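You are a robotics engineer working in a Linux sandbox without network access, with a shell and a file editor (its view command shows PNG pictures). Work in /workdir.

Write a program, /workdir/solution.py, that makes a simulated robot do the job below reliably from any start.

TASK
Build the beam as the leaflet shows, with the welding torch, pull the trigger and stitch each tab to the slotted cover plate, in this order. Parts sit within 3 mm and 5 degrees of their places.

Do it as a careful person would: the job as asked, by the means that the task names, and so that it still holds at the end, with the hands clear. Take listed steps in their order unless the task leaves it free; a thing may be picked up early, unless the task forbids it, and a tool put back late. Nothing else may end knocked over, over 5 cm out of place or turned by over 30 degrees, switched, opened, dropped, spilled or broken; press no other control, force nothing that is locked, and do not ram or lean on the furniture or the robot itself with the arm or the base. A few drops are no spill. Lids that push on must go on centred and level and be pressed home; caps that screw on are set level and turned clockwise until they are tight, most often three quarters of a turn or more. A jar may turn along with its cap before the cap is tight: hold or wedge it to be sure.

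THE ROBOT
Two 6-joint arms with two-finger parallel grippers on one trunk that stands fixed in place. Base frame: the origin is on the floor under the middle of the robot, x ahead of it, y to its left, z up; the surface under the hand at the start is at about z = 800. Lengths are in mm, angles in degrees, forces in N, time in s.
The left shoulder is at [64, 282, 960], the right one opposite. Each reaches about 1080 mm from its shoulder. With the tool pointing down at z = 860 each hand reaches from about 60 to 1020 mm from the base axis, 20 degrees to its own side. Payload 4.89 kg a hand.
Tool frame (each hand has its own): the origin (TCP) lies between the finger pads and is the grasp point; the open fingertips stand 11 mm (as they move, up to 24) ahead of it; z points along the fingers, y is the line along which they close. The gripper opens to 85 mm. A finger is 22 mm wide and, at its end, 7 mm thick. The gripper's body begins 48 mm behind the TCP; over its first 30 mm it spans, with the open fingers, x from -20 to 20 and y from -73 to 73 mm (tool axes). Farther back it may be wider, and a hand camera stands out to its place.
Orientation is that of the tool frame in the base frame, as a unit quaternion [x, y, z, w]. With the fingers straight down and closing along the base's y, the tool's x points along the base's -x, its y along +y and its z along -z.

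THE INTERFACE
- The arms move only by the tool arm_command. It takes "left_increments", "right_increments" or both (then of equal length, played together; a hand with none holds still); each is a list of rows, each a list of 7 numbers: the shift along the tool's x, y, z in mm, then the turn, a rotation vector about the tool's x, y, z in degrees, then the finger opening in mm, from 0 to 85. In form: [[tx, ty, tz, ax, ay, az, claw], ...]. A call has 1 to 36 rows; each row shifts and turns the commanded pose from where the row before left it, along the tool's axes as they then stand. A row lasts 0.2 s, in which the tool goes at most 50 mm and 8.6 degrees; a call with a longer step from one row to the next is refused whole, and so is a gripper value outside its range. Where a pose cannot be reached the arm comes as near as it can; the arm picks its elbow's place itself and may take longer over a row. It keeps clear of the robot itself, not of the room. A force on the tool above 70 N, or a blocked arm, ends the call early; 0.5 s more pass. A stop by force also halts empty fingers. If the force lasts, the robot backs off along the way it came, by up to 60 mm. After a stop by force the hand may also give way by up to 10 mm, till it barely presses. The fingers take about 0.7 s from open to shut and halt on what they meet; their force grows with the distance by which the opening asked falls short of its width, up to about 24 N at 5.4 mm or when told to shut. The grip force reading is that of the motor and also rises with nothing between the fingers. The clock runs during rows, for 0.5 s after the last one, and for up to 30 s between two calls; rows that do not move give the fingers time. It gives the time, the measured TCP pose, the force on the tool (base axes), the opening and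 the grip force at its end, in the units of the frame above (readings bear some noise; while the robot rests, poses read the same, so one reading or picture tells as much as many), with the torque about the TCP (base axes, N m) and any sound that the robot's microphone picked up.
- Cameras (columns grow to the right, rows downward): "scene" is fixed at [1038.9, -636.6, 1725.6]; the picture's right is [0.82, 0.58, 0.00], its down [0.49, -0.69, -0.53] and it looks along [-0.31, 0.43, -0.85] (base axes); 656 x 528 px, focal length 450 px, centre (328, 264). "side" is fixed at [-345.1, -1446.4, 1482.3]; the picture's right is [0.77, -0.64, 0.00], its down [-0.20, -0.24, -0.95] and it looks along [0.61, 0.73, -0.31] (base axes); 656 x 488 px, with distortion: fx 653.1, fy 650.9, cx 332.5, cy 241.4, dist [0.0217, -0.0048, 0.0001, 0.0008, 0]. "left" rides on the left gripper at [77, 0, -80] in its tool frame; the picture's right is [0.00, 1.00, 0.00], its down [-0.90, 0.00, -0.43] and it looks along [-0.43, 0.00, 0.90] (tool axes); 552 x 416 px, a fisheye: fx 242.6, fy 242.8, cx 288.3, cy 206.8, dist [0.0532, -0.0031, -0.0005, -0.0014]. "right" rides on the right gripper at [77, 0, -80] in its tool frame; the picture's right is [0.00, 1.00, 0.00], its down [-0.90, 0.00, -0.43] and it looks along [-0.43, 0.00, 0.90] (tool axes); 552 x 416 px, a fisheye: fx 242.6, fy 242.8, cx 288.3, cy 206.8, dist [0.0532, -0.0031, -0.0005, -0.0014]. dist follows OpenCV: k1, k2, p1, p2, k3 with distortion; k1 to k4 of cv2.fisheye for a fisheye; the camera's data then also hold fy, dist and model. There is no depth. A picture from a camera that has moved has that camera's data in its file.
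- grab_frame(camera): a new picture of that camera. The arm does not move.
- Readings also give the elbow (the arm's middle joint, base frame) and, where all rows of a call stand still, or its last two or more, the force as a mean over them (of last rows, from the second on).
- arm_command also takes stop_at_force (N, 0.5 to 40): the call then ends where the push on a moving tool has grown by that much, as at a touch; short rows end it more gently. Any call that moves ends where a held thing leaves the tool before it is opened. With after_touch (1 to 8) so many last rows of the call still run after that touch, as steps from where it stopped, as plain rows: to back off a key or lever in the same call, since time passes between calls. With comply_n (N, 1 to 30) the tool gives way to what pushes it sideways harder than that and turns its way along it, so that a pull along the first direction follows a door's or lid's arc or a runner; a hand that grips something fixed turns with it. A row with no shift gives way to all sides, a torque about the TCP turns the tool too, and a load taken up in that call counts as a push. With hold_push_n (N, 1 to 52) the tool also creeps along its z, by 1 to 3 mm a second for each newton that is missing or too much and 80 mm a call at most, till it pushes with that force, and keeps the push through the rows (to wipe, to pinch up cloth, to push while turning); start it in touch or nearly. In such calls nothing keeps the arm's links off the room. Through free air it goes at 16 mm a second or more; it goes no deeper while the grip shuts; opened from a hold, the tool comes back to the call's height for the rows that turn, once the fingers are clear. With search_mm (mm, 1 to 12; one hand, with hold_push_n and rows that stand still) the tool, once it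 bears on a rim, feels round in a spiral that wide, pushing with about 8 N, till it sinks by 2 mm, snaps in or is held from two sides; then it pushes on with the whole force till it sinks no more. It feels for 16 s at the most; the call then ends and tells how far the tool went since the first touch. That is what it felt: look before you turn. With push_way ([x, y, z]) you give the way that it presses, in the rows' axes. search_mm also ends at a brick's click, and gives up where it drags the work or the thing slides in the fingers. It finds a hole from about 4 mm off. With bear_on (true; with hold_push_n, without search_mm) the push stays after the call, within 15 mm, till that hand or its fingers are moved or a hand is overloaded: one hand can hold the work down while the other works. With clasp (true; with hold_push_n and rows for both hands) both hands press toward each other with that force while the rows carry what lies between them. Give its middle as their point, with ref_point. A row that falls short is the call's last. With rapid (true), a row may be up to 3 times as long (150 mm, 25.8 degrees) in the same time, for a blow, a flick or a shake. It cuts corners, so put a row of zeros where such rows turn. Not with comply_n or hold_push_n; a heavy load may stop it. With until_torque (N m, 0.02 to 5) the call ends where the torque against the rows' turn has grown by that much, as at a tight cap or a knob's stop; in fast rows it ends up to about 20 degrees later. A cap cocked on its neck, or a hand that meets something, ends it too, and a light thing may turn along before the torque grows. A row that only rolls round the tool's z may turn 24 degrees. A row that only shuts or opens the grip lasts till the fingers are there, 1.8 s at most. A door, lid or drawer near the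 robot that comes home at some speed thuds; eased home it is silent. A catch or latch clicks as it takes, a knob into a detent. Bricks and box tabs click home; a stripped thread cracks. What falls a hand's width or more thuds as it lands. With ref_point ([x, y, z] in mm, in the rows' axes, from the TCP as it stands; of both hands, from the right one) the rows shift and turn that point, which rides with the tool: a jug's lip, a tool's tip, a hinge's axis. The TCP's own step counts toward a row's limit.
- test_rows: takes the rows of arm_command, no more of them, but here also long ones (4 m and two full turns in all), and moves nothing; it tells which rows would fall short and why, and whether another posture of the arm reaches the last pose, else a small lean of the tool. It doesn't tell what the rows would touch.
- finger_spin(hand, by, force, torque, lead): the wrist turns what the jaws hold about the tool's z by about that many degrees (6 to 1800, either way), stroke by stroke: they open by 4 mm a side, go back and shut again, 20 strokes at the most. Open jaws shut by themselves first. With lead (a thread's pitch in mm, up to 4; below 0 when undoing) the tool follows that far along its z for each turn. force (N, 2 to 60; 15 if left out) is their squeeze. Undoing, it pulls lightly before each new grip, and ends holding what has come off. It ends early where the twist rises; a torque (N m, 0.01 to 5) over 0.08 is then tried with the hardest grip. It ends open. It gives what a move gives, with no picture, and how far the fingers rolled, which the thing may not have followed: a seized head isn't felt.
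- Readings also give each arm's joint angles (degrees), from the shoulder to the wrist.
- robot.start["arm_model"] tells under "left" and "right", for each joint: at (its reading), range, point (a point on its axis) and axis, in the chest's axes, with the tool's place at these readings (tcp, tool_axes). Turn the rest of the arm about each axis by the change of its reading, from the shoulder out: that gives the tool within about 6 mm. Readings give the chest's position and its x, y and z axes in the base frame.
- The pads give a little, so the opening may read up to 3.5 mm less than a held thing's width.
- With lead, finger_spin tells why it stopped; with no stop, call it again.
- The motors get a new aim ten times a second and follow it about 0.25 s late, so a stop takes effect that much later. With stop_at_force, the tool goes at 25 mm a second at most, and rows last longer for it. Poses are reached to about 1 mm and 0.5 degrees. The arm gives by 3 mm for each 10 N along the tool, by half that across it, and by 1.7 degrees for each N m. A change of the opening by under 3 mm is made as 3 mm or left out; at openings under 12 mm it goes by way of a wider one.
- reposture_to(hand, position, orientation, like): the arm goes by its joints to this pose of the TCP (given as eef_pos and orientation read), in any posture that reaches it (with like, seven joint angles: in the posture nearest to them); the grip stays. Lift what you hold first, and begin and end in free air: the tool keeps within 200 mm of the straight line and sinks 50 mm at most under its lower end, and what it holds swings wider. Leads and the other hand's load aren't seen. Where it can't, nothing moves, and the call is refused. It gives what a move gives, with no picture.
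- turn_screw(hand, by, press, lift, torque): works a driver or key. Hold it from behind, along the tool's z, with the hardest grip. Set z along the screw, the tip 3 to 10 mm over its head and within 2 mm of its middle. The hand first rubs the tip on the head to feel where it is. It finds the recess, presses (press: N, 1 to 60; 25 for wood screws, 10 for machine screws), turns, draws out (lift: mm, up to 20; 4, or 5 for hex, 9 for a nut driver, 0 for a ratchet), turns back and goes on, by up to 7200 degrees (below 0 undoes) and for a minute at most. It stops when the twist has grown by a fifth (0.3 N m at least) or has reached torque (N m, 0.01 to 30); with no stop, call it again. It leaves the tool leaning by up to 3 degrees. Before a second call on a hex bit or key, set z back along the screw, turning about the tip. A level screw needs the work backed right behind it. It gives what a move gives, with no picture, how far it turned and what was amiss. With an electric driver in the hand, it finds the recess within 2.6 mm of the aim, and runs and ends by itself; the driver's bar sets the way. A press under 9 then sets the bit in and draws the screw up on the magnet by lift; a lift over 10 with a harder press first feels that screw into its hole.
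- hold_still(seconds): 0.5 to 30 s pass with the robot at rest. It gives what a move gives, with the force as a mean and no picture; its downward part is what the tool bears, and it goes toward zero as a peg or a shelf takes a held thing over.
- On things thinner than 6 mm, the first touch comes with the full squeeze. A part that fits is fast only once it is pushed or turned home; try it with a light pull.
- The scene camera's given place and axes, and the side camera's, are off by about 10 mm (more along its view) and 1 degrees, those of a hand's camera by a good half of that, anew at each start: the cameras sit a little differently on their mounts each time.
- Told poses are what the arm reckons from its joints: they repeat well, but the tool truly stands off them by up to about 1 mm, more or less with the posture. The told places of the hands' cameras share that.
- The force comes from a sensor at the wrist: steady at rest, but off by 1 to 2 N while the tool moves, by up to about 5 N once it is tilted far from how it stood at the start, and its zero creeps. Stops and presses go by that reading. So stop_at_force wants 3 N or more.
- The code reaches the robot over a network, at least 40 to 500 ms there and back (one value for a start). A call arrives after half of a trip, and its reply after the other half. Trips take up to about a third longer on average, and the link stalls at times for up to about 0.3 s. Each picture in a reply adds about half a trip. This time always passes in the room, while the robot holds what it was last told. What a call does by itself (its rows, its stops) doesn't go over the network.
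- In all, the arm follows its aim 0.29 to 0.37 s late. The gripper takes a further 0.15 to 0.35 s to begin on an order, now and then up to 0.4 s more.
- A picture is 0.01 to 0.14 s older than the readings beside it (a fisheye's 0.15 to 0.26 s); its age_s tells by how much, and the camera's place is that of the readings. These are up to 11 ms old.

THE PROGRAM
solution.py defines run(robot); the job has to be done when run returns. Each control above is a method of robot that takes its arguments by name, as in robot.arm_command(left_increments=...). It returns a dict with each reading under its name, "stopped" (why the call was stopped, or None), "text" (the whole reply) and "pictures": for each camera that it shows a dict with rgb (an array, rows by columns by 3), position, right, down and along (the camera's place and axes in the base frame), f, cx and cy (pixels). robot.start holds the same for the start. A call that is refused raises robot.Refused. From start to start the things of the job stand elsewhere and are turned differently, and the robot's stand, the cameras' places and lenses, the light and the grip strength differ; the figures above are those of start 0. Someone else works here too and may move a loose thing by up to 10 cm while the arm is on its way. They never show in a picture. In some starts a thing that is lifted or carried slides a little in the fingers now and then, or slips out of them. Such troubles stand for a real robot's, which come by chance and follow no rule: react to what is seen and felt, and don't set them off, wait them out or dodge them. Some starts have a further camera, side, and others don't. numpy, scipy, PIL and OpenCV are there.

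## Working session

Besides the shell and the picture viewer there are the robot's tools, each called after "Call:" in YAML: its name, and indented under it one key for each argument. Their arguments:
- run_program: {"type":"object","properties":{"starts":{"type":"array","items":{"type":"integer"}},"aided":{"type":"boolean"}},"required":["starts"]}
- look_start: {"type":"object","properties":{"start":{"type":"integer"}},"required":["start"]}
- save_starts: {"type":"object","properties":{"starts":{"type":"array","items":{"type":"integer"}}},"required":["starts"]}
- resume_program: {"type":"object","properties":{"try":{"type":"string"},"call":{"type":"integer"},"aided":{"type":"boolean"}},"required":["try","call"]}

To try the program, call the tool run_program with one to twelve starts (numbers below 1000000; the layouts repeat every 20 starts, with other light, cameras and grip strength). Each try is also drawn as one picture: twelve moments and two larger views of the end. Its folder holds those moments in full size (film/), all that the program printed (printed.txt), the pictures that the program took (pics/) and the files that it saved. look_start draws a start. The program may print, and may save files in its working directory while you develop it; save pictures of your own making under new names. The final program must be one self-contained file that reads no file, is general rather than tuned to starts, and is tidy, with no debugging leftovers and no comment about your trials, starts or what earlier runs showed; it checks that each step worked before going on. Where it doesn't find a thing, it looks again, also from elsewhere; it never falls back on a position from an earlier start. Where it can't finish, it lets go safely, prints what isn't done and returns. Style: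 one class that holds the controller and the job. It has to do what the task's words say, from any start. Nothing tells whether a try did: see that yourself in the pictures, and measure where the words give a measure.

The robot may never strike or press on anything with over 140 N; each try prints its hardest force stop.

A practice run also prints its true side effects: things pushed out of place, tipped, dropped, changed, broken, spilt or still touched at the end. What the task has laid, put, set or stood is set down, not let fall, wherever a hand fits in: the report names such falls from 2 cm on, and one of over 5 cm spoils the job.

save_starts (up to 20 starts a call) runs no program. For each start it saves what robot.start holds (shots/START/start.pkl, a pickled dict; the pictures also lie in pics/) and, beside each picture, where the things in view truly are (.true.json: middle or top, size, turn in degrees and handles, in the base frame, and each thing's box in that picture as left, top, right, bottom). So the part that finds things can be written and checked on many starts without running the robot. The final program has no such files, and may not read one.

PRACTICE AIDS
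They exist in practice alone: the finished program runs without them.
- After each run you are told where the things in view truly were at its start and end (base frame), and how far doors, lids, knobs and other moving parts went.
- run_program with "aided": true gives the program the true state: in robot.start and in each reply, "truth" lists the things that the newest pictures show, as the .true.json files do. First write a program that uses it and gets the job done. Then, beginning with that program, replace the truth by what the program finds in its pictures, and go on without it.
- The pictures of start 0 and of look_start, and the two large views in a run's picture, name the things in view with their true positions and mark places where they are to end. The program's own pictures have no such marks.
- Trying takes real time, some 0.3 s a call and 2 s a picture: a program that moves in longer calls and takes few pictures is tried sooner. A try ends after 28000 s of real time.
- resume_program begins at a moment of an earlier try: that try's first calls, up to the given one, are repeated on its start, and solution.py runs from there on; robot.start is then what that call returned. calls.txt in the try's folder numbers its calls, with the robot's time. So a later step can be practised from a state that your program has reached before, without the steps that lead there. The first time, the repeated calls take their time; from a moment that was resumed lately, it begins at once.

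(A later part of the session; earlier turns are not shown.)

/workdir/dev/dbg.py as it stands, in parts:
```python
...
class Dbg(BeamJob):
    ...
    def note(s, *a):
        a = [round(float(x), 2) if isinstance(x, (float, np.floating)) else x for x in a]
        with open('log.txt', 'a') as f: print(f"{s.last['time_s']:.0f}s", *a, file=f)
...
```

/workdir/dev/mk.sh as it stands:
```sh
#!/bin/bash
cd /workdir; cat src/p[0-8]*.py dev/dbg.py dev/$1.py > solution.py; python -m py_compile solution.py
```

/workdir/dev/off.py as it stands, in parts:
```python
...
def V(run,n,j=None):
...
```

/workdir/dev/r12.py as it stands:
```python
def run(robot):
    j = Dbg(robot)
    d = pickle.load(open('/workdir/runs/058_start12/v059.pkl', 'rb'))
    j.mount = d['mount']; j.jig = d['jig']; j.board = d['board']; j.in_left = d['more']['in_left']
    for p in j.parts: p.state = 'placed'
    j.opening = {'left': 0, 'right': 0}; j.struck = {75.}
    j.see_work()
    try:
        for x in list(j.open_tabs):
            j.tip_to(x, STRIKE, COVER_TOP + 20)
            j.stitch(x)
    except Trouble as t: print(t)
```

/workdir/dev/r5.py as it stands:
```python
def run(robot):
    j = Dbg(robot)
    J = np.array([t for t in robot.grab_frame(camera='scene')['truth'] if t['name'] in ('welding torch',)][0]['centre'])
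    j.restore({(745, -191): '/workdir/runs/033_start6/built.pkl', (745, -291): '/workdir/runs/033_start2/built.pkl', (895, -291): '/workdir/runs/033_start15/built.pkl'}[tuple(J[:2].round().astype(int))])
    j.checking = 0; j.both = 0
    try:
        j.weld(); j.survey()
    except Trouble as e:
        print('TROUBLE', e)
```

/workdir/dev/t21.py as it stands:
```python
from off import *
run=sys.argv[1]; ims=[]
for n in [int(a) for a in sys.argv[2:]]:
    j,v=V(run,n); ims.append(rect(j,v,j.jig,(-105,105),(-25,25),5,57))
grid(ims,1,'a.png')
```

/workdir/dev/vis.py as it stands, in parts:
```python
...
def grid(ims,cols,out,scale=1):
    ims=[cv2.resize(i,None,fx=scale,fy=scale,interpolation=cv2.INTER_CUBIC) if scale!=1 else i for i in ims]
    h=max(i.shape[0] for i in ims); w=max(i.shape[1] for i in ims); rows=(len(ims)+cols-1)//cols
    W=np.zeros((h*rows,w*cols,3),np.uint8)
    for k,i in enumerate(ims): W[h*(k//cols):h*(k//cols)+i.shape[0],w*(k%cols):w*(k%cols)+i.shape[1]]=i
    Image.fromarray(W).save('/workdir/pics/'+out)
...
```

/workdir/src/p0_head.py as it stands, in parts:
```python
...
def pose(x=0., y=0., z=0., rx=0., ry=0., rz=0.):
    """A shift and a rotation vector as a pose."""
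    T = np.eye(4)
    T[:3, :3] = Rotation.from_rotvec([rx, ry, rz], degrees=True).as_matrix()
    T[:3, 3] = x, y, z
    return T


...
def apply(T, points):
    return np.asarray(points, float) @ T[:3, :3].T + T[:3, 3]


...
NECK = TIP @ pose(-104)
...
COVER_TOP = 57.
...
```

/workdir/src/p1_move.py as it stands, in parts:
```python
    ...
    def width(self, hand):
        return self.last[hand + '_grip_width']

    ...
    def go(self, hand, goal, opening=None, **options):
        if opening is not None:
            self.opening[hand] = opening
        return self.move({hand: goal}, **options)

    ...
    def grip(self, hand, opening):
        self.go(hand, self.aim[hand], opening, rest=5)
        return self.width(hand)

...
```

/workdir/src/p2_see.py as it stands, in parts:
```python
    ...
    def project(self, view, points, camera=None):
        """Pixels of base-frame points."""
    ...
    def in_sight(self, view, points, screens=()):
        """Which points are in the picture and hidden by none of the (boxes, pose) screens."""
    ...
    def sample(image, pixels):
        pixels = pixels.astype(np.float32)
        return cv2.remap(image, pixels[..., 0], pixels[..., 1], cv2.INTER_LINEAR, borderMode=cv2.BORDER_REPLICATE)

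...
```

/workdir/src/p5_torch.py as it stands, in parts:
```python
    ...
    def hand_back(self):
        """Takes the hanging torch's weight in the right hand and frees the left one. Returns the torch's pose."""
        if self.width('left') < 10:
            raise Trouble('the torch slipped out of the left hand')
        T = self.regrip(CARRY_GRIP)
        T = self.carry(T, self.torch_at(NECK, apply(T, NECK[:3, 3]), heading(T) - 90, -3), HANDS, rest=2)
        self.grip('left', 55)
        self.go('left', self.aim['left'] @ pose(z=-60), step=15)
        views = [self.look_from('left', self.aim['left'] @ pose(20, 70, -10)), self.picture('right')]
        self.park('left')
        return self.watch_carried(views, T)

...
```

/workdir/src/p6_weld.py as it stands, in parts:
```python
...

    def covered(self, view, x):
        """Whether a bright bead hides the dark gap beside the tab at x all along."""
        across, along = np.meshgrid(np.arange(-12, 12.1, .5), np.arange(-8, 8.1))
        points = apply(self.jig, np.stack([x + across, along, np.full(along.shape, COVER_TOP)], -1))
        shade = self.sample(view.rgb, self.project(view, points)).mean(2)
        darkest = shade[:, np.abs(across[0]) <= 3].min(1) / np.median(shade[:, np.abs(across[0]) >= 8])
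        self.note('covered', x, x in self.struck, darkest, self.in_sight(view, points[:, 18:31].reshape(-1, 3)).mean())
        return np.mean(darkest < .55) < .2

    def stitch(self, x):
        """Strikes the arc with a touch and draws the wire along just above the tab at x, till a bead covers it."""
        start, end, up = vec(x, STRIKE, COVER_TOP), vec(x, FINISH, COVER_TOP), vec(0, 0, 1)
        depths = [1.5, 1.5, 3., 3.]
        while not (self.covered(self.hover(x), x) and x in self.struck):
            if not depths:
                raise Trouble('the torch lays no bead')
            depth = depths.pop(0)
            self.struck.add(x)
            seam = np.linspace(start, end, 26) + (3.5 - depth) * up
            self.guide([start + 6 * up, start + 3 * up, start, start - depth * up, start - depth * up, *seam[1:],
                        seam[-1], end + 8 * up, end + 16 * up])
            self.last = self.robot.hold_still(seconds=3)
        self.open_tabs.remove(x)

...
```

```bash
cd /workdir; grep -vE " pic |lag" runs/061*/log.txt | cut -c1-150
```

```text
511s wire [ 0.1  -0.66  2.01 -1.61 -6.46  0.54] 0.91 elev 39.77 [-8.1, 8.3, 5.7] [11.4, -7.9, -15.7] -0.64 15.6 40.5
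511s work [-0.25 -0.67 -0.12] 0.83
511s tip [25.   13.96 63.72]
516s wire [ 0.16 -0.66  1.63 -1.61 -7.41  0.75] 0.96 elev 38.82 [-7.4, 6.7, 6.6] [9.9, -7.6, -16.3] -0.64 15.6 40.5
516s work [ 0.52  0.42 -0.06] 0.8
516s tip [75.31 14.16 67.95]
516s covered 75.0 True [0.77 0.73 0.54 0.59 0.86 0.95 0.9  0.83 0.8  0.75 0.63 0.61 0.65 0.65 0.72 0.71 0.82] 0.99
520s wire [ 0.13 -0.62  1.87 -1.61 -6.84  0.65] 0.92 elev 39.4 [-8.4, 8.1, 5.4] [11.7, -8.1, -15.7] -0.7 15.6 40.5
520s work [-0.41 -0.33  0.  ] 0.85
520s tip [24.61 13.14 65.92]
520s covered 25.0 False [0.2  0.13 0.2  0.19 0.18 0.2  0.2  0.26 0.19 0.2  0.19 0.18 0.16 0.18 0.17 0.16 0.17] 0.99
534s wire [ 0.24 -0.6   1.2  -1.6  -8.03  0.51] 0.89 elev 38.22 [-8.2, 7.4, 5.6] [12.1, -6.9, -15.9] -0.75 15.6 40.5
534s work [-0.12  0.06  0.  ] 0.86
534s tip [26.25 13.65 68.45]
534s covered 25.0 True [0.92 0.9  0.95 0.89 0.83 0.82 0.88 0.85 0.87 0.85 0.84 0.8  0.83 0.79 0.77 0.74 0.78] 1.0
539s wire [ 0.15 -0.6   1.72 -1.6  -7.02  0.48] 0.93 elev 39.06 [-8.9, 7.3, 5.0] [12.6, -6.3, -15.1] -0.71 15.6 40.5
539s work [ 0.2  -0.33 -0.03] 0.88
539s tip [-25.69  13.7   66.48]
539s covered -25.0 False [0.14 0.13 0.14 0.11 0.13 0.11 0.15 0.13 0.13 0.14 0.13 0.16 0.17 0.18 0.15 0.15 0.13] 1.0
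552s wire [ 0.27 -0.52  1.09 -1.58 -8.24  0.35] 0.89 elev 38.02 [-9.3, 7.6, 5.0] [13.7, -6.4, -15.6] -0.75 15.6 40.5
552s work [-0.41  0.02 -0.02] 0.82
552s tip [-23.57  12.95  68.34]
552s covered -25.0 True [0.92 0.91 0.89 0.81 0.73 0.8  0.77 0.76 0.82 0.9  0.88 0.8  0.76 0.78 0.82 0.78 0.7 ] 1.0
557s wire [ 0.17 -0.56  2.04 -1.59 -6.62  0.36] 0.94 elev 39.5 [-10.1, 9.9, 2.9] [13.8, -7.9, -13.7] -0.7 15.6 40.1
557s work [ 0.71 -0.37 -0.01] 0.77
557s tip [-77.02  12.5   65.58]
559s wire [ 0.16 -0.54  2.   -1.59 -6.7   0.37] 0.93 elev 39.39 [-9.3, 8.1, 4.3] [12.9, -7.1, -14.7] -0.64 15.6 40.1
559s work [0.01 0.12 0.1 ] 0.8
559s tip [-74.52  13.5   66.52]
559s covered -75.0 False [0.14 0.12 0.13 0.13 0.1  0.12 0.13 0.14 0.14 0.14 0.18 0.16 0.17 0.17 0.19 0.19 0.19] 0.97
572s wire [ 0.21 -0.55  1.92 -1.59 -7.1   0.34] 0.95 elev 39.09 [-9.6, 8.0, 4.0] [14.0, -6.5, -14.6] -0.69 15.6 40.1
572s work [-0.44 -0.17 -0.07] 0.74
572s tip [-74.48  13.57  67.44]
572s covered -75.0 True [0.98 0.88 0.71 0.76 0.86 0.88 0.82 0.83 0.79 0.79 0.69 0.65 0.73 0.71 0.71 0.65 0.61] 0.99
```

```bash
cd /workdir; python - <<'E'
s=open('src/p6_weld.py').read()
a=s.index("    def covered(self, view, x):"); b=s.index("    def stitch(self, x):")
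new='''    def covered(self, view, x):
        """Whether a bright bead hides the dark gap beside the tab at x all along."""
        across, along = np.meshgrid(np.arange(-12, 12.1, .5), np.arange(-8, 8.1))
        points = apply(self.jig, np.stack([x + across, along, np.full(along.shape, COVER_TOP)], -1))
        shade = self.sample(view.rgb, self.project(view, points)).mean(2)
        seam = shade[:, np.abs(across[0]) <= 3] / np.median(shade[np.abs(across) >= 8])
        self.note('covered', x, x in self.struck, np.sort(seam.min(1))[[0, 2, 8, -1]], np.sort(seam.max(1))[[0, 2, 8, -1]], self.in_sight(view, points[:, 18:31].reshape(-1, 3)).mean())
        return np.sum((seam.min(1) < .45) | (seam.max(1) < .8)) < 3

'''
s=s[:a]+new+s[b:]
open('src/p6_weld.py','w').write(s)
E
sed -i 's/v059/v062/; s/j.struck = {75.}/j.struck = {75., 25., -25.}/' dev/r12.py; dev/mk.sh r12
```

```text
(no output)
```

Call:
resume_program:
  try: "058_start12"
  call: 295

```text
start 12: the program ran to its end; ended at 573 s after 16 calls; force stops 0; side effects: torch trigger is still touched; picture: runs/062_start12/film.png
truly, at the start (base frame, mm): long notched rail middle [715.0, 397.0, 829.0], turned 0.0 degrees; long notched rail middle [715.0, 357.0, 829.0], turned 0.0 degrees; short cross rib middle [634.0, 287.0, 831.0], turned -90.0 degrees; short cross rib middle [688.0, 287.0, 831.0], turned -90.0 degrees; short cross rib middle [742.0, 287.0, 831.0], turned -90.0 degrees; short cross rib middle [796.0, 287.0, 831.0], turned -90.0 degrees; slotted cover plate middle [715.0, 191.0, 827.0], turned 0.0 degrees; welding torch middle [845.0, -141.0, 814.0], turned -144.0 degrees; steel test coupon middle [650.0, -185.0, 803.0], turned -86.0 degrees; beam jig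 middle [685.0, 15.0, 813.0], turned -90.0 degrees; gas nozzle middle [820.0, 33.0, 813.0], turned -144.0 degrees; steel test coupon middle [810.0, -208.0, 803.0], turned -114.0 degrees; welding magnet middle [655.0, 476.0, 808.0], turned 10.0 degrees; torch trigger middle [861.0, -218.0, 815.0], slid to -0.0 (shut 0.0, open 4.0); trigger mode dial middle [830.0, 595.0, 1068.0], turned to 0.0 degrees (shut 0.0, open 70.0); beam parts board middle [715.0, 285.0, 812.0], turned -90.0 degrees
truly, at the end (base frame, mm): long notched rail middle [665.0, 14.0, 832.0], turned -90.0 degrees; long notched rail middle [705.0, 14.0, 832.0], turned -90.0 degrees; short cross rib middle [686.0, -61.0, 834.0], turned 0.0 degrees; short cross rib middle [686.0, -11.0, 834.0], turned 0.0 degrees; short cross rib middle [685.0, 39.0, 834.0], turned 0.0 degrees; short cross rib middle [685.0, 89.0, 834.0], turned 0.0 degrees; slotted cover plate middle [685.0, 14.0, 854.0], turned -90.0 degrees; welding torch middle [688.0, -199.0, 1016.0], turned -145.0 degrees; torch trigger middle [705.0, -262.0, 1061.0], slid to 4.0 (shut 0.0, open 4.0); gas nozzle middle [670.0, -55.0, 916.0], turned -145.0 degrees; steel test coupon middle [650.0, -185.0, 803.0], turned -86.0 degrees; steel test coupon middle [810.0, -208.0, 803.0], turned -114.0 degrees; beam jig middle [685.0, 14.0, 813.0], turned -90.0 degrees; flat steel plate middle [957.0, -186.0, 803.0], turned -71.0 degrees; pliers middle [732.0, -412.0, 808.0], turned -82.0 degrees; wire brush middle [645.0, -450.0, 820.0], turned 93.0 degrees
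truly, parts that move: torch trigger slides from 0 (shut) to 4 (open) mm: -0 at the start, -0 to 4 on the way, 4 at the end; trigger mode dial turns from 0 (shut) to 70 (open) degrees: 0 at the start, 0 to 0 on the way, 0 at the end
the nozzle is not where the hands should have it
```

```bash
cd /workdir; grep -vE " pic |lag" runs/062*/log.txt | cut -c1-150; cd dev; python t21.py 062 $(grep -B5 "covered.*True" ../runs/062*/log.txt | grep " pic " | awk '{print $3}' | tail -5)
```

```text
548s wire [  0.26  -0.6    2.03  -1.57 -10.71  -0.  ] 0.93 elev 35.68 [-8.6, 8.6, 5.7] [12.1, -8.6, -16.1] -0.79 16.0 40.8
548s work [-0.3   0.14  0.23] 0.94
548s tip [-0.88  1.16 70.1 ]
553s wire [  0.94  -0.8    8.9   -1.62 -12.03   0.55] 0.95 elev 34.39 [-6.0, 6.7, 6.8] [9.2, -6.7, -16.2] -0.71 15.6 40.8
553s work [0.8  0.31 0.03] 0.85
553s tip [79.31 17.34 73.33]
553s steepen 6.61
558s wire [  0.87  -0.83   9.15  -1.62 -11.77   0.53] 0.94 elev 41.3 [-7.1, 7.7, 6.7] [10.1, -7.3, -16.3] -0.69 15.6 40.8
558s work [-0.04 -0.07  0.11] 0.81
558s tip [75.35 12.06 67.16]
558s covered 75.0 True [0.54 0.61 0.7  0.82] [1.09 1.24 1.46 2.24] 1.0
563s wire [  0.84  -0.82   9.17  -1.62 -11.66   0.52] 0.94 elev 41.46 [-7.7, 8.1, 7.5] [11.3, -7.2, -16.8] -0.67 15.6 40.8
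563s work [-0.67 -0.06  0.17] 0.69
563s tip [25.24 13.63 67.06]
563s covered 25.0 True [0.63 0.75 0.84 0.94] [1.14 1.28 1.64 2.09] 1.0
568s wire [  0.85  -0.81   9.15  -1.61 -11.59   0.44] 0.9 elev 41.59 [-9.3, 8.7, 6.2] [13.5, -7.2, -16.0] -0.8 15.6 40.8
568s work [ 0.09 -1.05 -0.83] 0.79
568s tip [-25.24  13.    66.16]
568s covered -25.0 True [0.48 0.5  0.54 0.58] [1.25 1.29 1.54 2.13] 1.0
573s wire [ -2.63   0.49  16.21  -2.03 -14.57   4.66] 0.33 elev 38.31 [-7.7, 4.1, 8.0] [11.7, -2.2, -17.8] -0.51 12.9 40.8
573s wire [ -2.63   1.17  11.72   0.08 -19.11   4.38] 0.29 elev 33.81 [-7.7, 4.1, 8.0] [11.7, -2.2, -17.8] -0.51 12.9 40.8
573s wire [ -6.94  -0.21  31.38  -1.48 -27.19   0.38] 0.55 elev 26.16 [-7.7, 4.1, 8.0] [11.7, -2.2, -17.8] -0.51 12.9 40.8
```

View /workdir/pics/a.png

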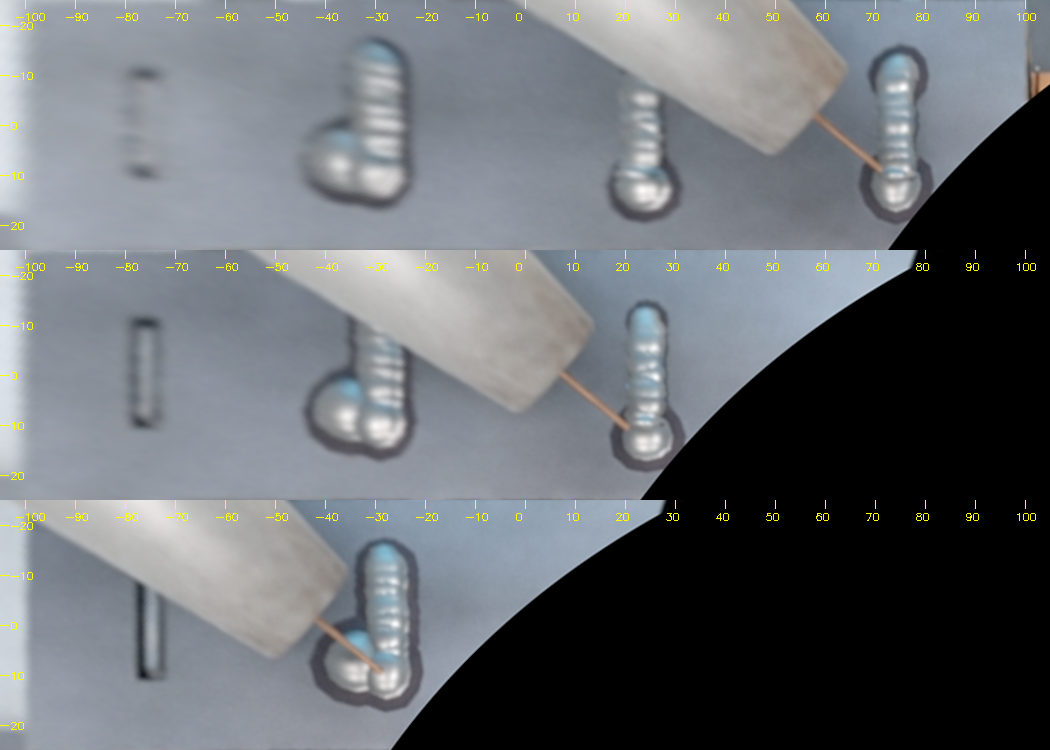

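```bash
cd /workdir/dev; cat t30.py; ls ../runs/062*/; tail -3 ../runs/062*/calls.txt; python - <<'E'
from off import *
ims=[]
for n in (5,6):
    j,v=V('062',n); ims.append(v.raw)
import glob
f=sorted(glob.glob('/workdir/runs/062*/film/*'))
print(f)
grid(ims,2,'a.png')
E
```

```text
from off import *
run=sys.argv[1]; ims=[]
for n in map(int,sys.argv[2:]):
    j,v=V(run,n); d=pickle.load(open(glob.glob(f'/workdir/runs/{run}*')[0]+f'/v{n:03d}.pkl','rb'))
    nozzle,G=[(NOZZLE, inv(NECK) @ TIP)], v.tool @ j.in_left @ NECK
    found=j.lock_on([v],nozzle,G,spread(x=(4, 4), z=(12, 3), ry=(10, 1.25), rz=(7, 1)),1.2,(4,2,4,0,4,4))
    found,share=j.fit([v],nozzle,found,(20,4,20,0,20,20),(3,2,2,2))
    t=d['truth'].get('gas nozzle')
    print(n,parts_of(inv(v.tool @ inv(NECK_GRIP) @ NECK) @ found),share, t and (vec(*t['centre'])-apply(found@inv(NECK)@TIP,(-31.5,0,0)))@found[:3,:3], j.width('left'))
    ims.append(j.draw(v,nozzle,found,4,crop=(240,50,380,290)))
Image.fromarray(np.hstack(ims)).save('/workdir/pics/a.png')
calls.txt
film
film.png
log.txt
pics
printed.txt
solution.py
v001.pkl
v002.pkl
v003.pkl
v004.pkl
v005.pkl
v006.pkl
309 570.8 s arm_command
310 572.6 s arm_command
311 572.7 s grab_frame
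['/workdir/runs/062_start12/film/00_511s.png', '/workdir/runs/062_start12/film/01_511s.png', '/workdir/runs/062_start12/film/02_542s.png', '/workdir/runs/062_start12/film/03_542s.png', '/workdir/runs/062_start12/film/04_542s.png', '/workdir/runs/062_start12/film/05_542s.png', '/workdir/runs/062_start12/film/06_571s.png', '/workdir/runs/062_start12/film/07_571s.png', '/workdir/runs/062_start12/film/08_571s.png', '/workdir/runs/062_start12/film/09_571s.png', '/workdir/runs/062_start12/film/10_573s.png', '/workdir/runs/062_start12/film/11_573s.png']
```

View /workdir/pics/a.png

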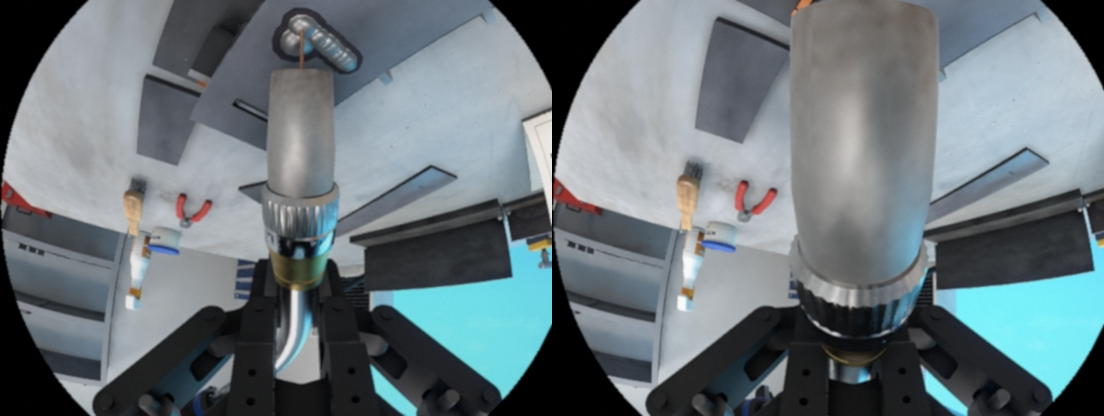

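View /workdir/runs/062_start12/film.png

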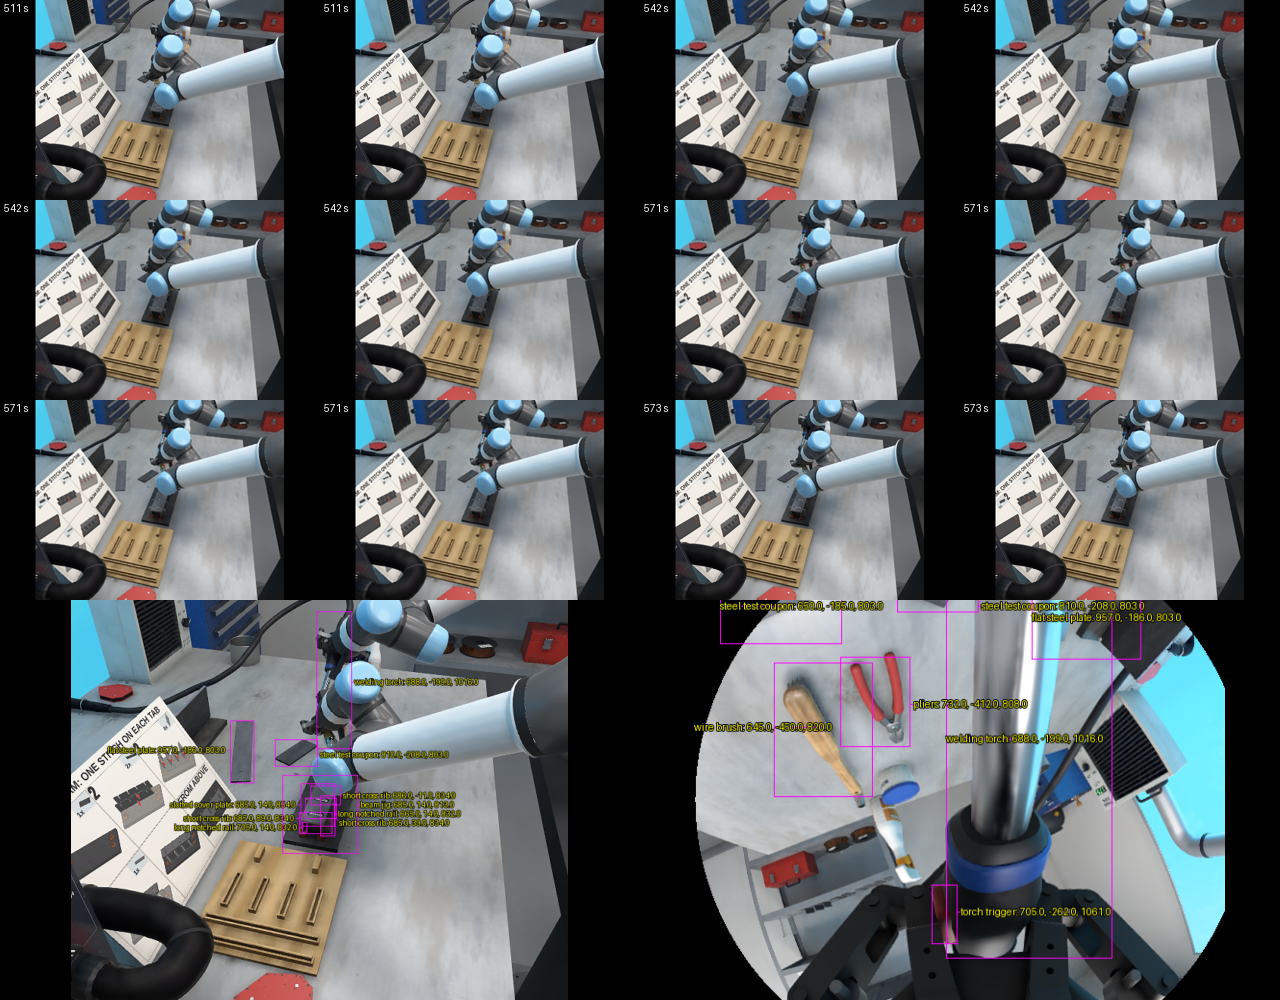

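```bash
cd /workdir; cat dev/r5.py; cat > dev/r13.py <<'E'
class Pop(Dbg):
    popped = False
    def stitch(s, x):
        if x == 25 and not s.popped:
            s.popped = True
            s.grip('left', 19); s.grip('left', 0); s.note('POPPED', s.width('left'))
        Dbg.stitch(s, x)
E
sed 's/Dbg(robot)/Pop(robot)/' dev/r5.py >> dev/r13.py; dev/mk.sh r13
```

```text
def run(robot):
    j = Dbg(robot)
    J = np.array([t for t in robot.grab_frame(camera='scene')['truth'] if t['name'] in ('welding torch',)][0]['centre'])
    j.restore({(745, -191): '/workdir/runs/033_start6/built.pkl', (745, -291): '/workdir/runs/033_start2/built.pkl', (895, -291): '/workdir/runs/033_start15/built.pkl'}[tuple(J[:2].round().astype(int))])
    j.checking = 0; j.both = 0
    try:
        j.weld(); j.survey()
    except Trouble as e:
        print('TROUBLE', e)
```

Call:
resume_program:
  try: "033_start2"
  call: 212
  aided: true

```text
start 2: the program ran to its end; ended at 934 s after 202 calls; force stops 0; side effects: none; picture: runs/063_start2/film.png
truly, at the start (base frame, mm): long notched rail middle [601.0, 245.0, 829.0], turned 1.0 degrees; long notched rail middle [602.0, 205.0, 829.0], turned 1.0 degrees; short cross rib middle [522.0, 134.0, 831.0], turned -89.0 degrees; short cross rib middle [576.0, 135.0, 831.0], turned -89.0 degrees; short cross rib middle [630.0, 135.0, 831.0], turned -89.0 degrees; short cross rib middle [684.0, 136.0, 831.0], turned -89.0 degrees; slotted cover plate middle [604.0, 39.0, 827.0], turned 1.0 degrees; welding torch middle [745.0, -291.0, 814.0], turned -144.0 degrees; beam parts board middle [603.0, 133.0, 812.0], turned -89.0 degrees; welding magnet middle [555.0, 326.0, 808.0], turned 10.0 degrees; trigger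 mode dial middle [730.0, 445.0, 1068.0], turned to 0.0 degrees (shut 0.0, open 70.0); steel test coupon middle [550.0, -335.0, 803.0], turned -86.0 degrees; beam jig middle [585.0, -135.0, 813.0], turned -90.0 degrees; steel test coupon middle [695.0, -348.0, 803.0], turned -95.0 degrees; torch trigger middle [761.0, -368.0, 815.0], slid to -0.0 (shut 0.0, open 4.0); gas nozzle middle [720.0, -117.0, 813.0], turned -144.0 degrees
truly, at the end (base frame, mm): long notched rail middle [565.0, -135.0, 832.0], turned -90.0 degrees; long notched rail middle [605.0, -135.0, 832.0], turned -90.0 degrees; short cross rib middle [585.0, -210.0, 834.0], turned 0.0 degrees; short cross rib middle [585.0, -161.0, 834.0], turned 0.0 degrees; short cross rib middle [586.0, -110.0, 834.0], turned 0.0 degrees; short cross rib middle [586.0, -61.0, 834.0], turned 0.0 degrees; slotted cover plate middle [586.0, -136.0, 854.0], turned -90.0 degrees; welding torch middle [743.0, -291.0, 814.0], turned -144.0 degrees; beam jig middle [585.0, -135.0, 813.0], turned -90.0 degrees; gas nozzle middle [717.0, -117.0, 813.0], turned -144.0 degrees; beam parts board middle [603.0, 133.0, 812.0], turned -89.0 degrees; steel test coupon middle [550.0, -335.0, 803.0], turned -86.0 degrees; steel test coupon middle [695.0, -348.0, 803.0], turned -95.0 degrees; leaflet middle [865.0, 110.0, 933.0], turned -90.0 degrees; wire brush middle [545.0, -600.0, 820.0], turned 93.0 degrees; torch trigger middle [760.0, -368.0, 815.0], slid to -0.0 (shut 0.0, open 4.0)
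truly, parts that move: trigger mode dial turns from 0 (shut) to 70 (open) degrees: 0 at the start, 0 to 0 on the way, 0 at the end; torch trigger slides from 0 (shut) to 4 (open) mm: -0 at the start, -0 to 4 on the way, -0 at the end; gas test button slides from 0 (shut) to 4 (open) mm: -0 at the start, -0 to -0 on the way, -0 at the end; current dial turns from 0 (shut) to 200 (open) degrees: 100 at the start, 100 to 100 on the way, 100 at the end
Stitching was broken off: the nozzle is not where the hands should have it.
The torch is set down: the torch is not where the hands should have it.
```

```bash
cd /workdir; grep -vE "lag|truth| tip " runs/063*/log.txt | awk '/POPPED/,/hand_over/' | cut -c1-170; grep covered runs/063*/log.txt
```

```text
563s POPPED 13.3
565s pic 17 left see_work see_nozzle see_nozzle
565s wire [ 3.93  1.87 19.27 -0.2   2.39 -0.47] 0.29 elev 48.58 [-5.0, 3.8, 8.1] [8.3, -3.6, -18.0] -0.25 13.3 40.3
565s wire [  0.6    1.68   8.51   0.15 -14.2   -0.2 ] 0.33 elev 32.04 [-5.0, 3.8, 8.1] [8.3, -3.6, -18.0] -0.25 13.3 40.3
565s wire [ -4.16  -0.78  39.44  -0.01 -20.96   2.73] 0.38 elev 25.02 [-5.0, 3.8, 8.1] [8.3, -3.6, -18.0] -0.25 13.3 40.3
590s MOVE None ['heard: click, click'] ['hand_back', 'regrip', 'grip', 'go']
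590s pic 18 left watch_hanging see_nozzle see_nozzle
590s wire [ -4.89  -0.61  16.53   0.27 -15.12  -3.69] 0.41 elev -29.06 [1.5, -1.2, -4.7] [0.8, 0.5, -1.1] -0.47 15.5 85.3
590s wire [3.73 0.58 1.09 0.01 2.17 1.62] 0.37 elev -11.11 [1.5, -1.2, -4.7] [0.8, 0.5, -1.1] -0.47 15.5 85.3
590s wire [-2.07  0.52 39.92  0.27 -6.78 -2.85] 0.8 elev -20.7 [1.5, -1.2, -4.7] [0.8, 0.5, -1.1] -0.47 15.5 85.3
590s pic 19 right hand_back regrip watch_hanging
590s watch [-0.04  0.12 -0.05  1.26 -0.01 -0.12] 0.77
604s pic 20 left watch_hanging see_nozzle see_nozzle
604s wire [-1.96  0.44 40.06  1.54 -6.22 -2.91] 0.78 elev -20.13 [1.2, -1.3, -4.6] [2.1, 0.0, -1.9] -0.46 15.5 85.3
604s pic 21 right hand_back regrip watch_hanging
604s watch [-0.38  0.11 -0.54 -1.09 -0.45 -0.09] 0.84
619s regrip 35.6 23.5 [1.0, -1.3, -2.2]
630s SYNC left [ 1.    2.36 -0.07 -0.36  0.15  0.12] [ 0.93  2.43 -0.07 -0.36  0.15  0.12]
630s pic 22 left weld hand_back look_from
630s pic 23 right run weld hand_back
634s watch [ 2.2   0.66  1.29 -0.36 11.27 11.53] 0.47
654s set down [ 0.06  0.85 -5.18  0.4   0.33  0.25] [0.3, -0.6, -5.3]
667s pic 24 right take_torch find look_from
667s spot torch 0.94
678s pic 25 right weld take_torch look_from
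678s refresh torch [0.25 0.02 0.04] 0.89
701s pic 26 right run weld hand_over
541s covered 75.0 False [0.13 0.13 0.15 0.24] [1.02 1.06 1.15 1.44] 0.9
554s covered 75.0 True [0.71 0.78 0.85 0.98] [1.41 1.6  1.92 2.38] 0.91
776s covered 25.0 False [0.09 0.1  0.1  0.15] [1.1  1.16 1.25 1.39] 0.94
790s covered 25.0 True [0.55 0.74 0.84 0.98] [1.12 1.27 1.66 2.37] 0.77
795s covered -25.0 False [0.08 0.1  0.11 0.14] [0.94 1.21 1.35 1.45] 0.96
811s covered -25.0 True [0.71 0.76 0.86 0.92] [1.55 1.69 1.89 2.59] 0.89
817s covered -75.0 False [0.11 0.13 0.16 0.18] [0.89 1.11 1.19 1.33] 0.97
831s covered -75.0 True [0.6  0.71 0.77 0.88] [1.34 1.5  1.62 2.29] 0.9
```

View /workdir/runs/063_start2/film.png

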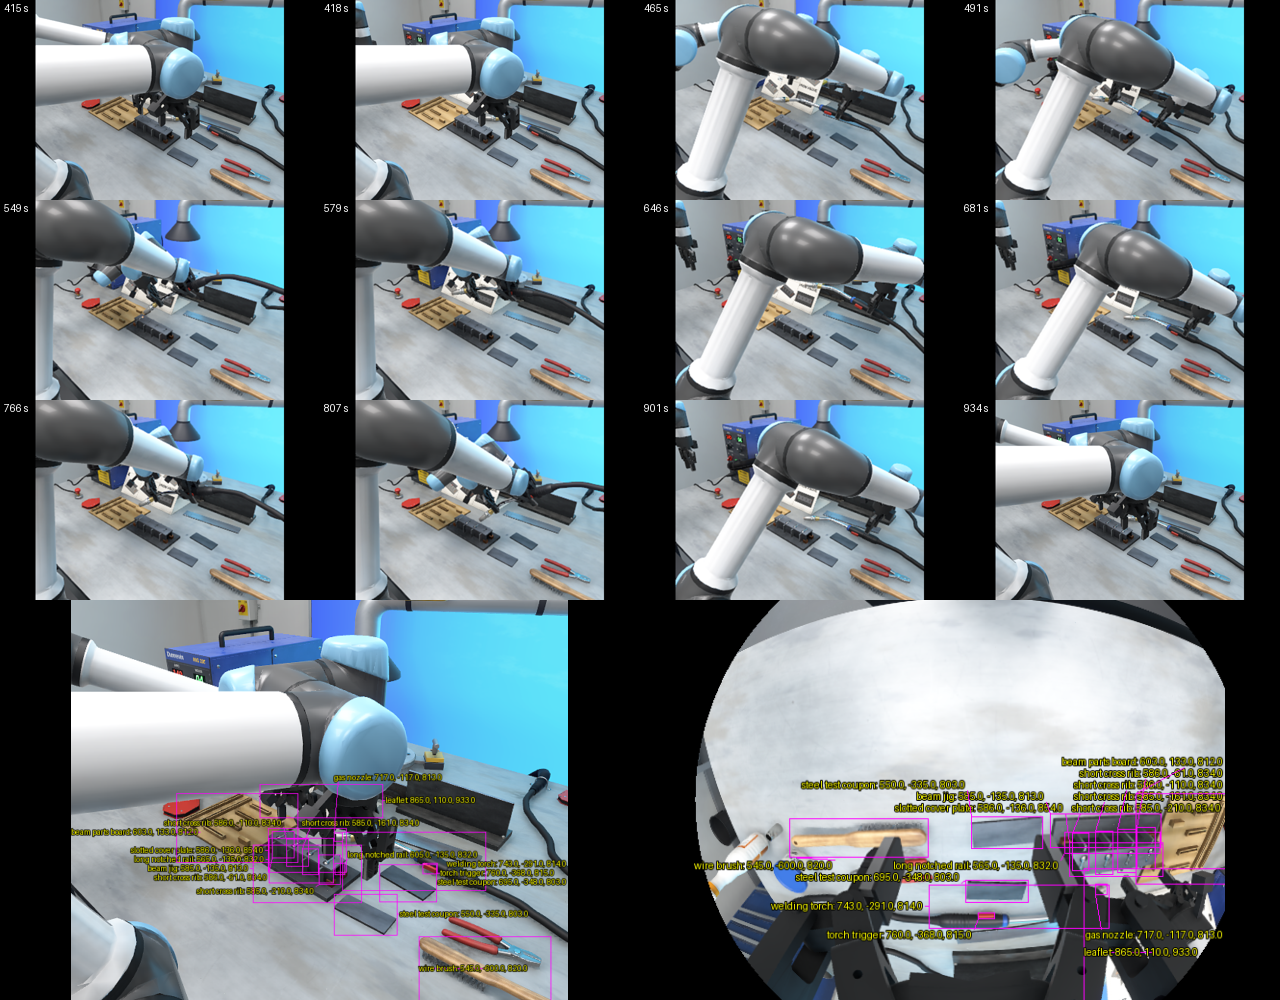

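```bash
cd /workdir; python - <<'E'
s=open('src/p5_torch.py').read()
s=s.replace("self.go('left', self.aim['left'] @ pose(z=-60), step=15)\n        views","self.go('left', self.aim['left'] @ pose(z=apply(self.in_left, NECK[:3, 3])[2] - 65), step=15)\n        views")
open('src/p5_torch.py','w').write(s)
E
grep -n "65), step" src/p5_torch.py; dev/mk.sh full
```

```text
125:        self.go('left', self.aim['left'] @ pose(z=apply(self.in_left, NECK[:3, 3])[2] - 65), step=15)
```

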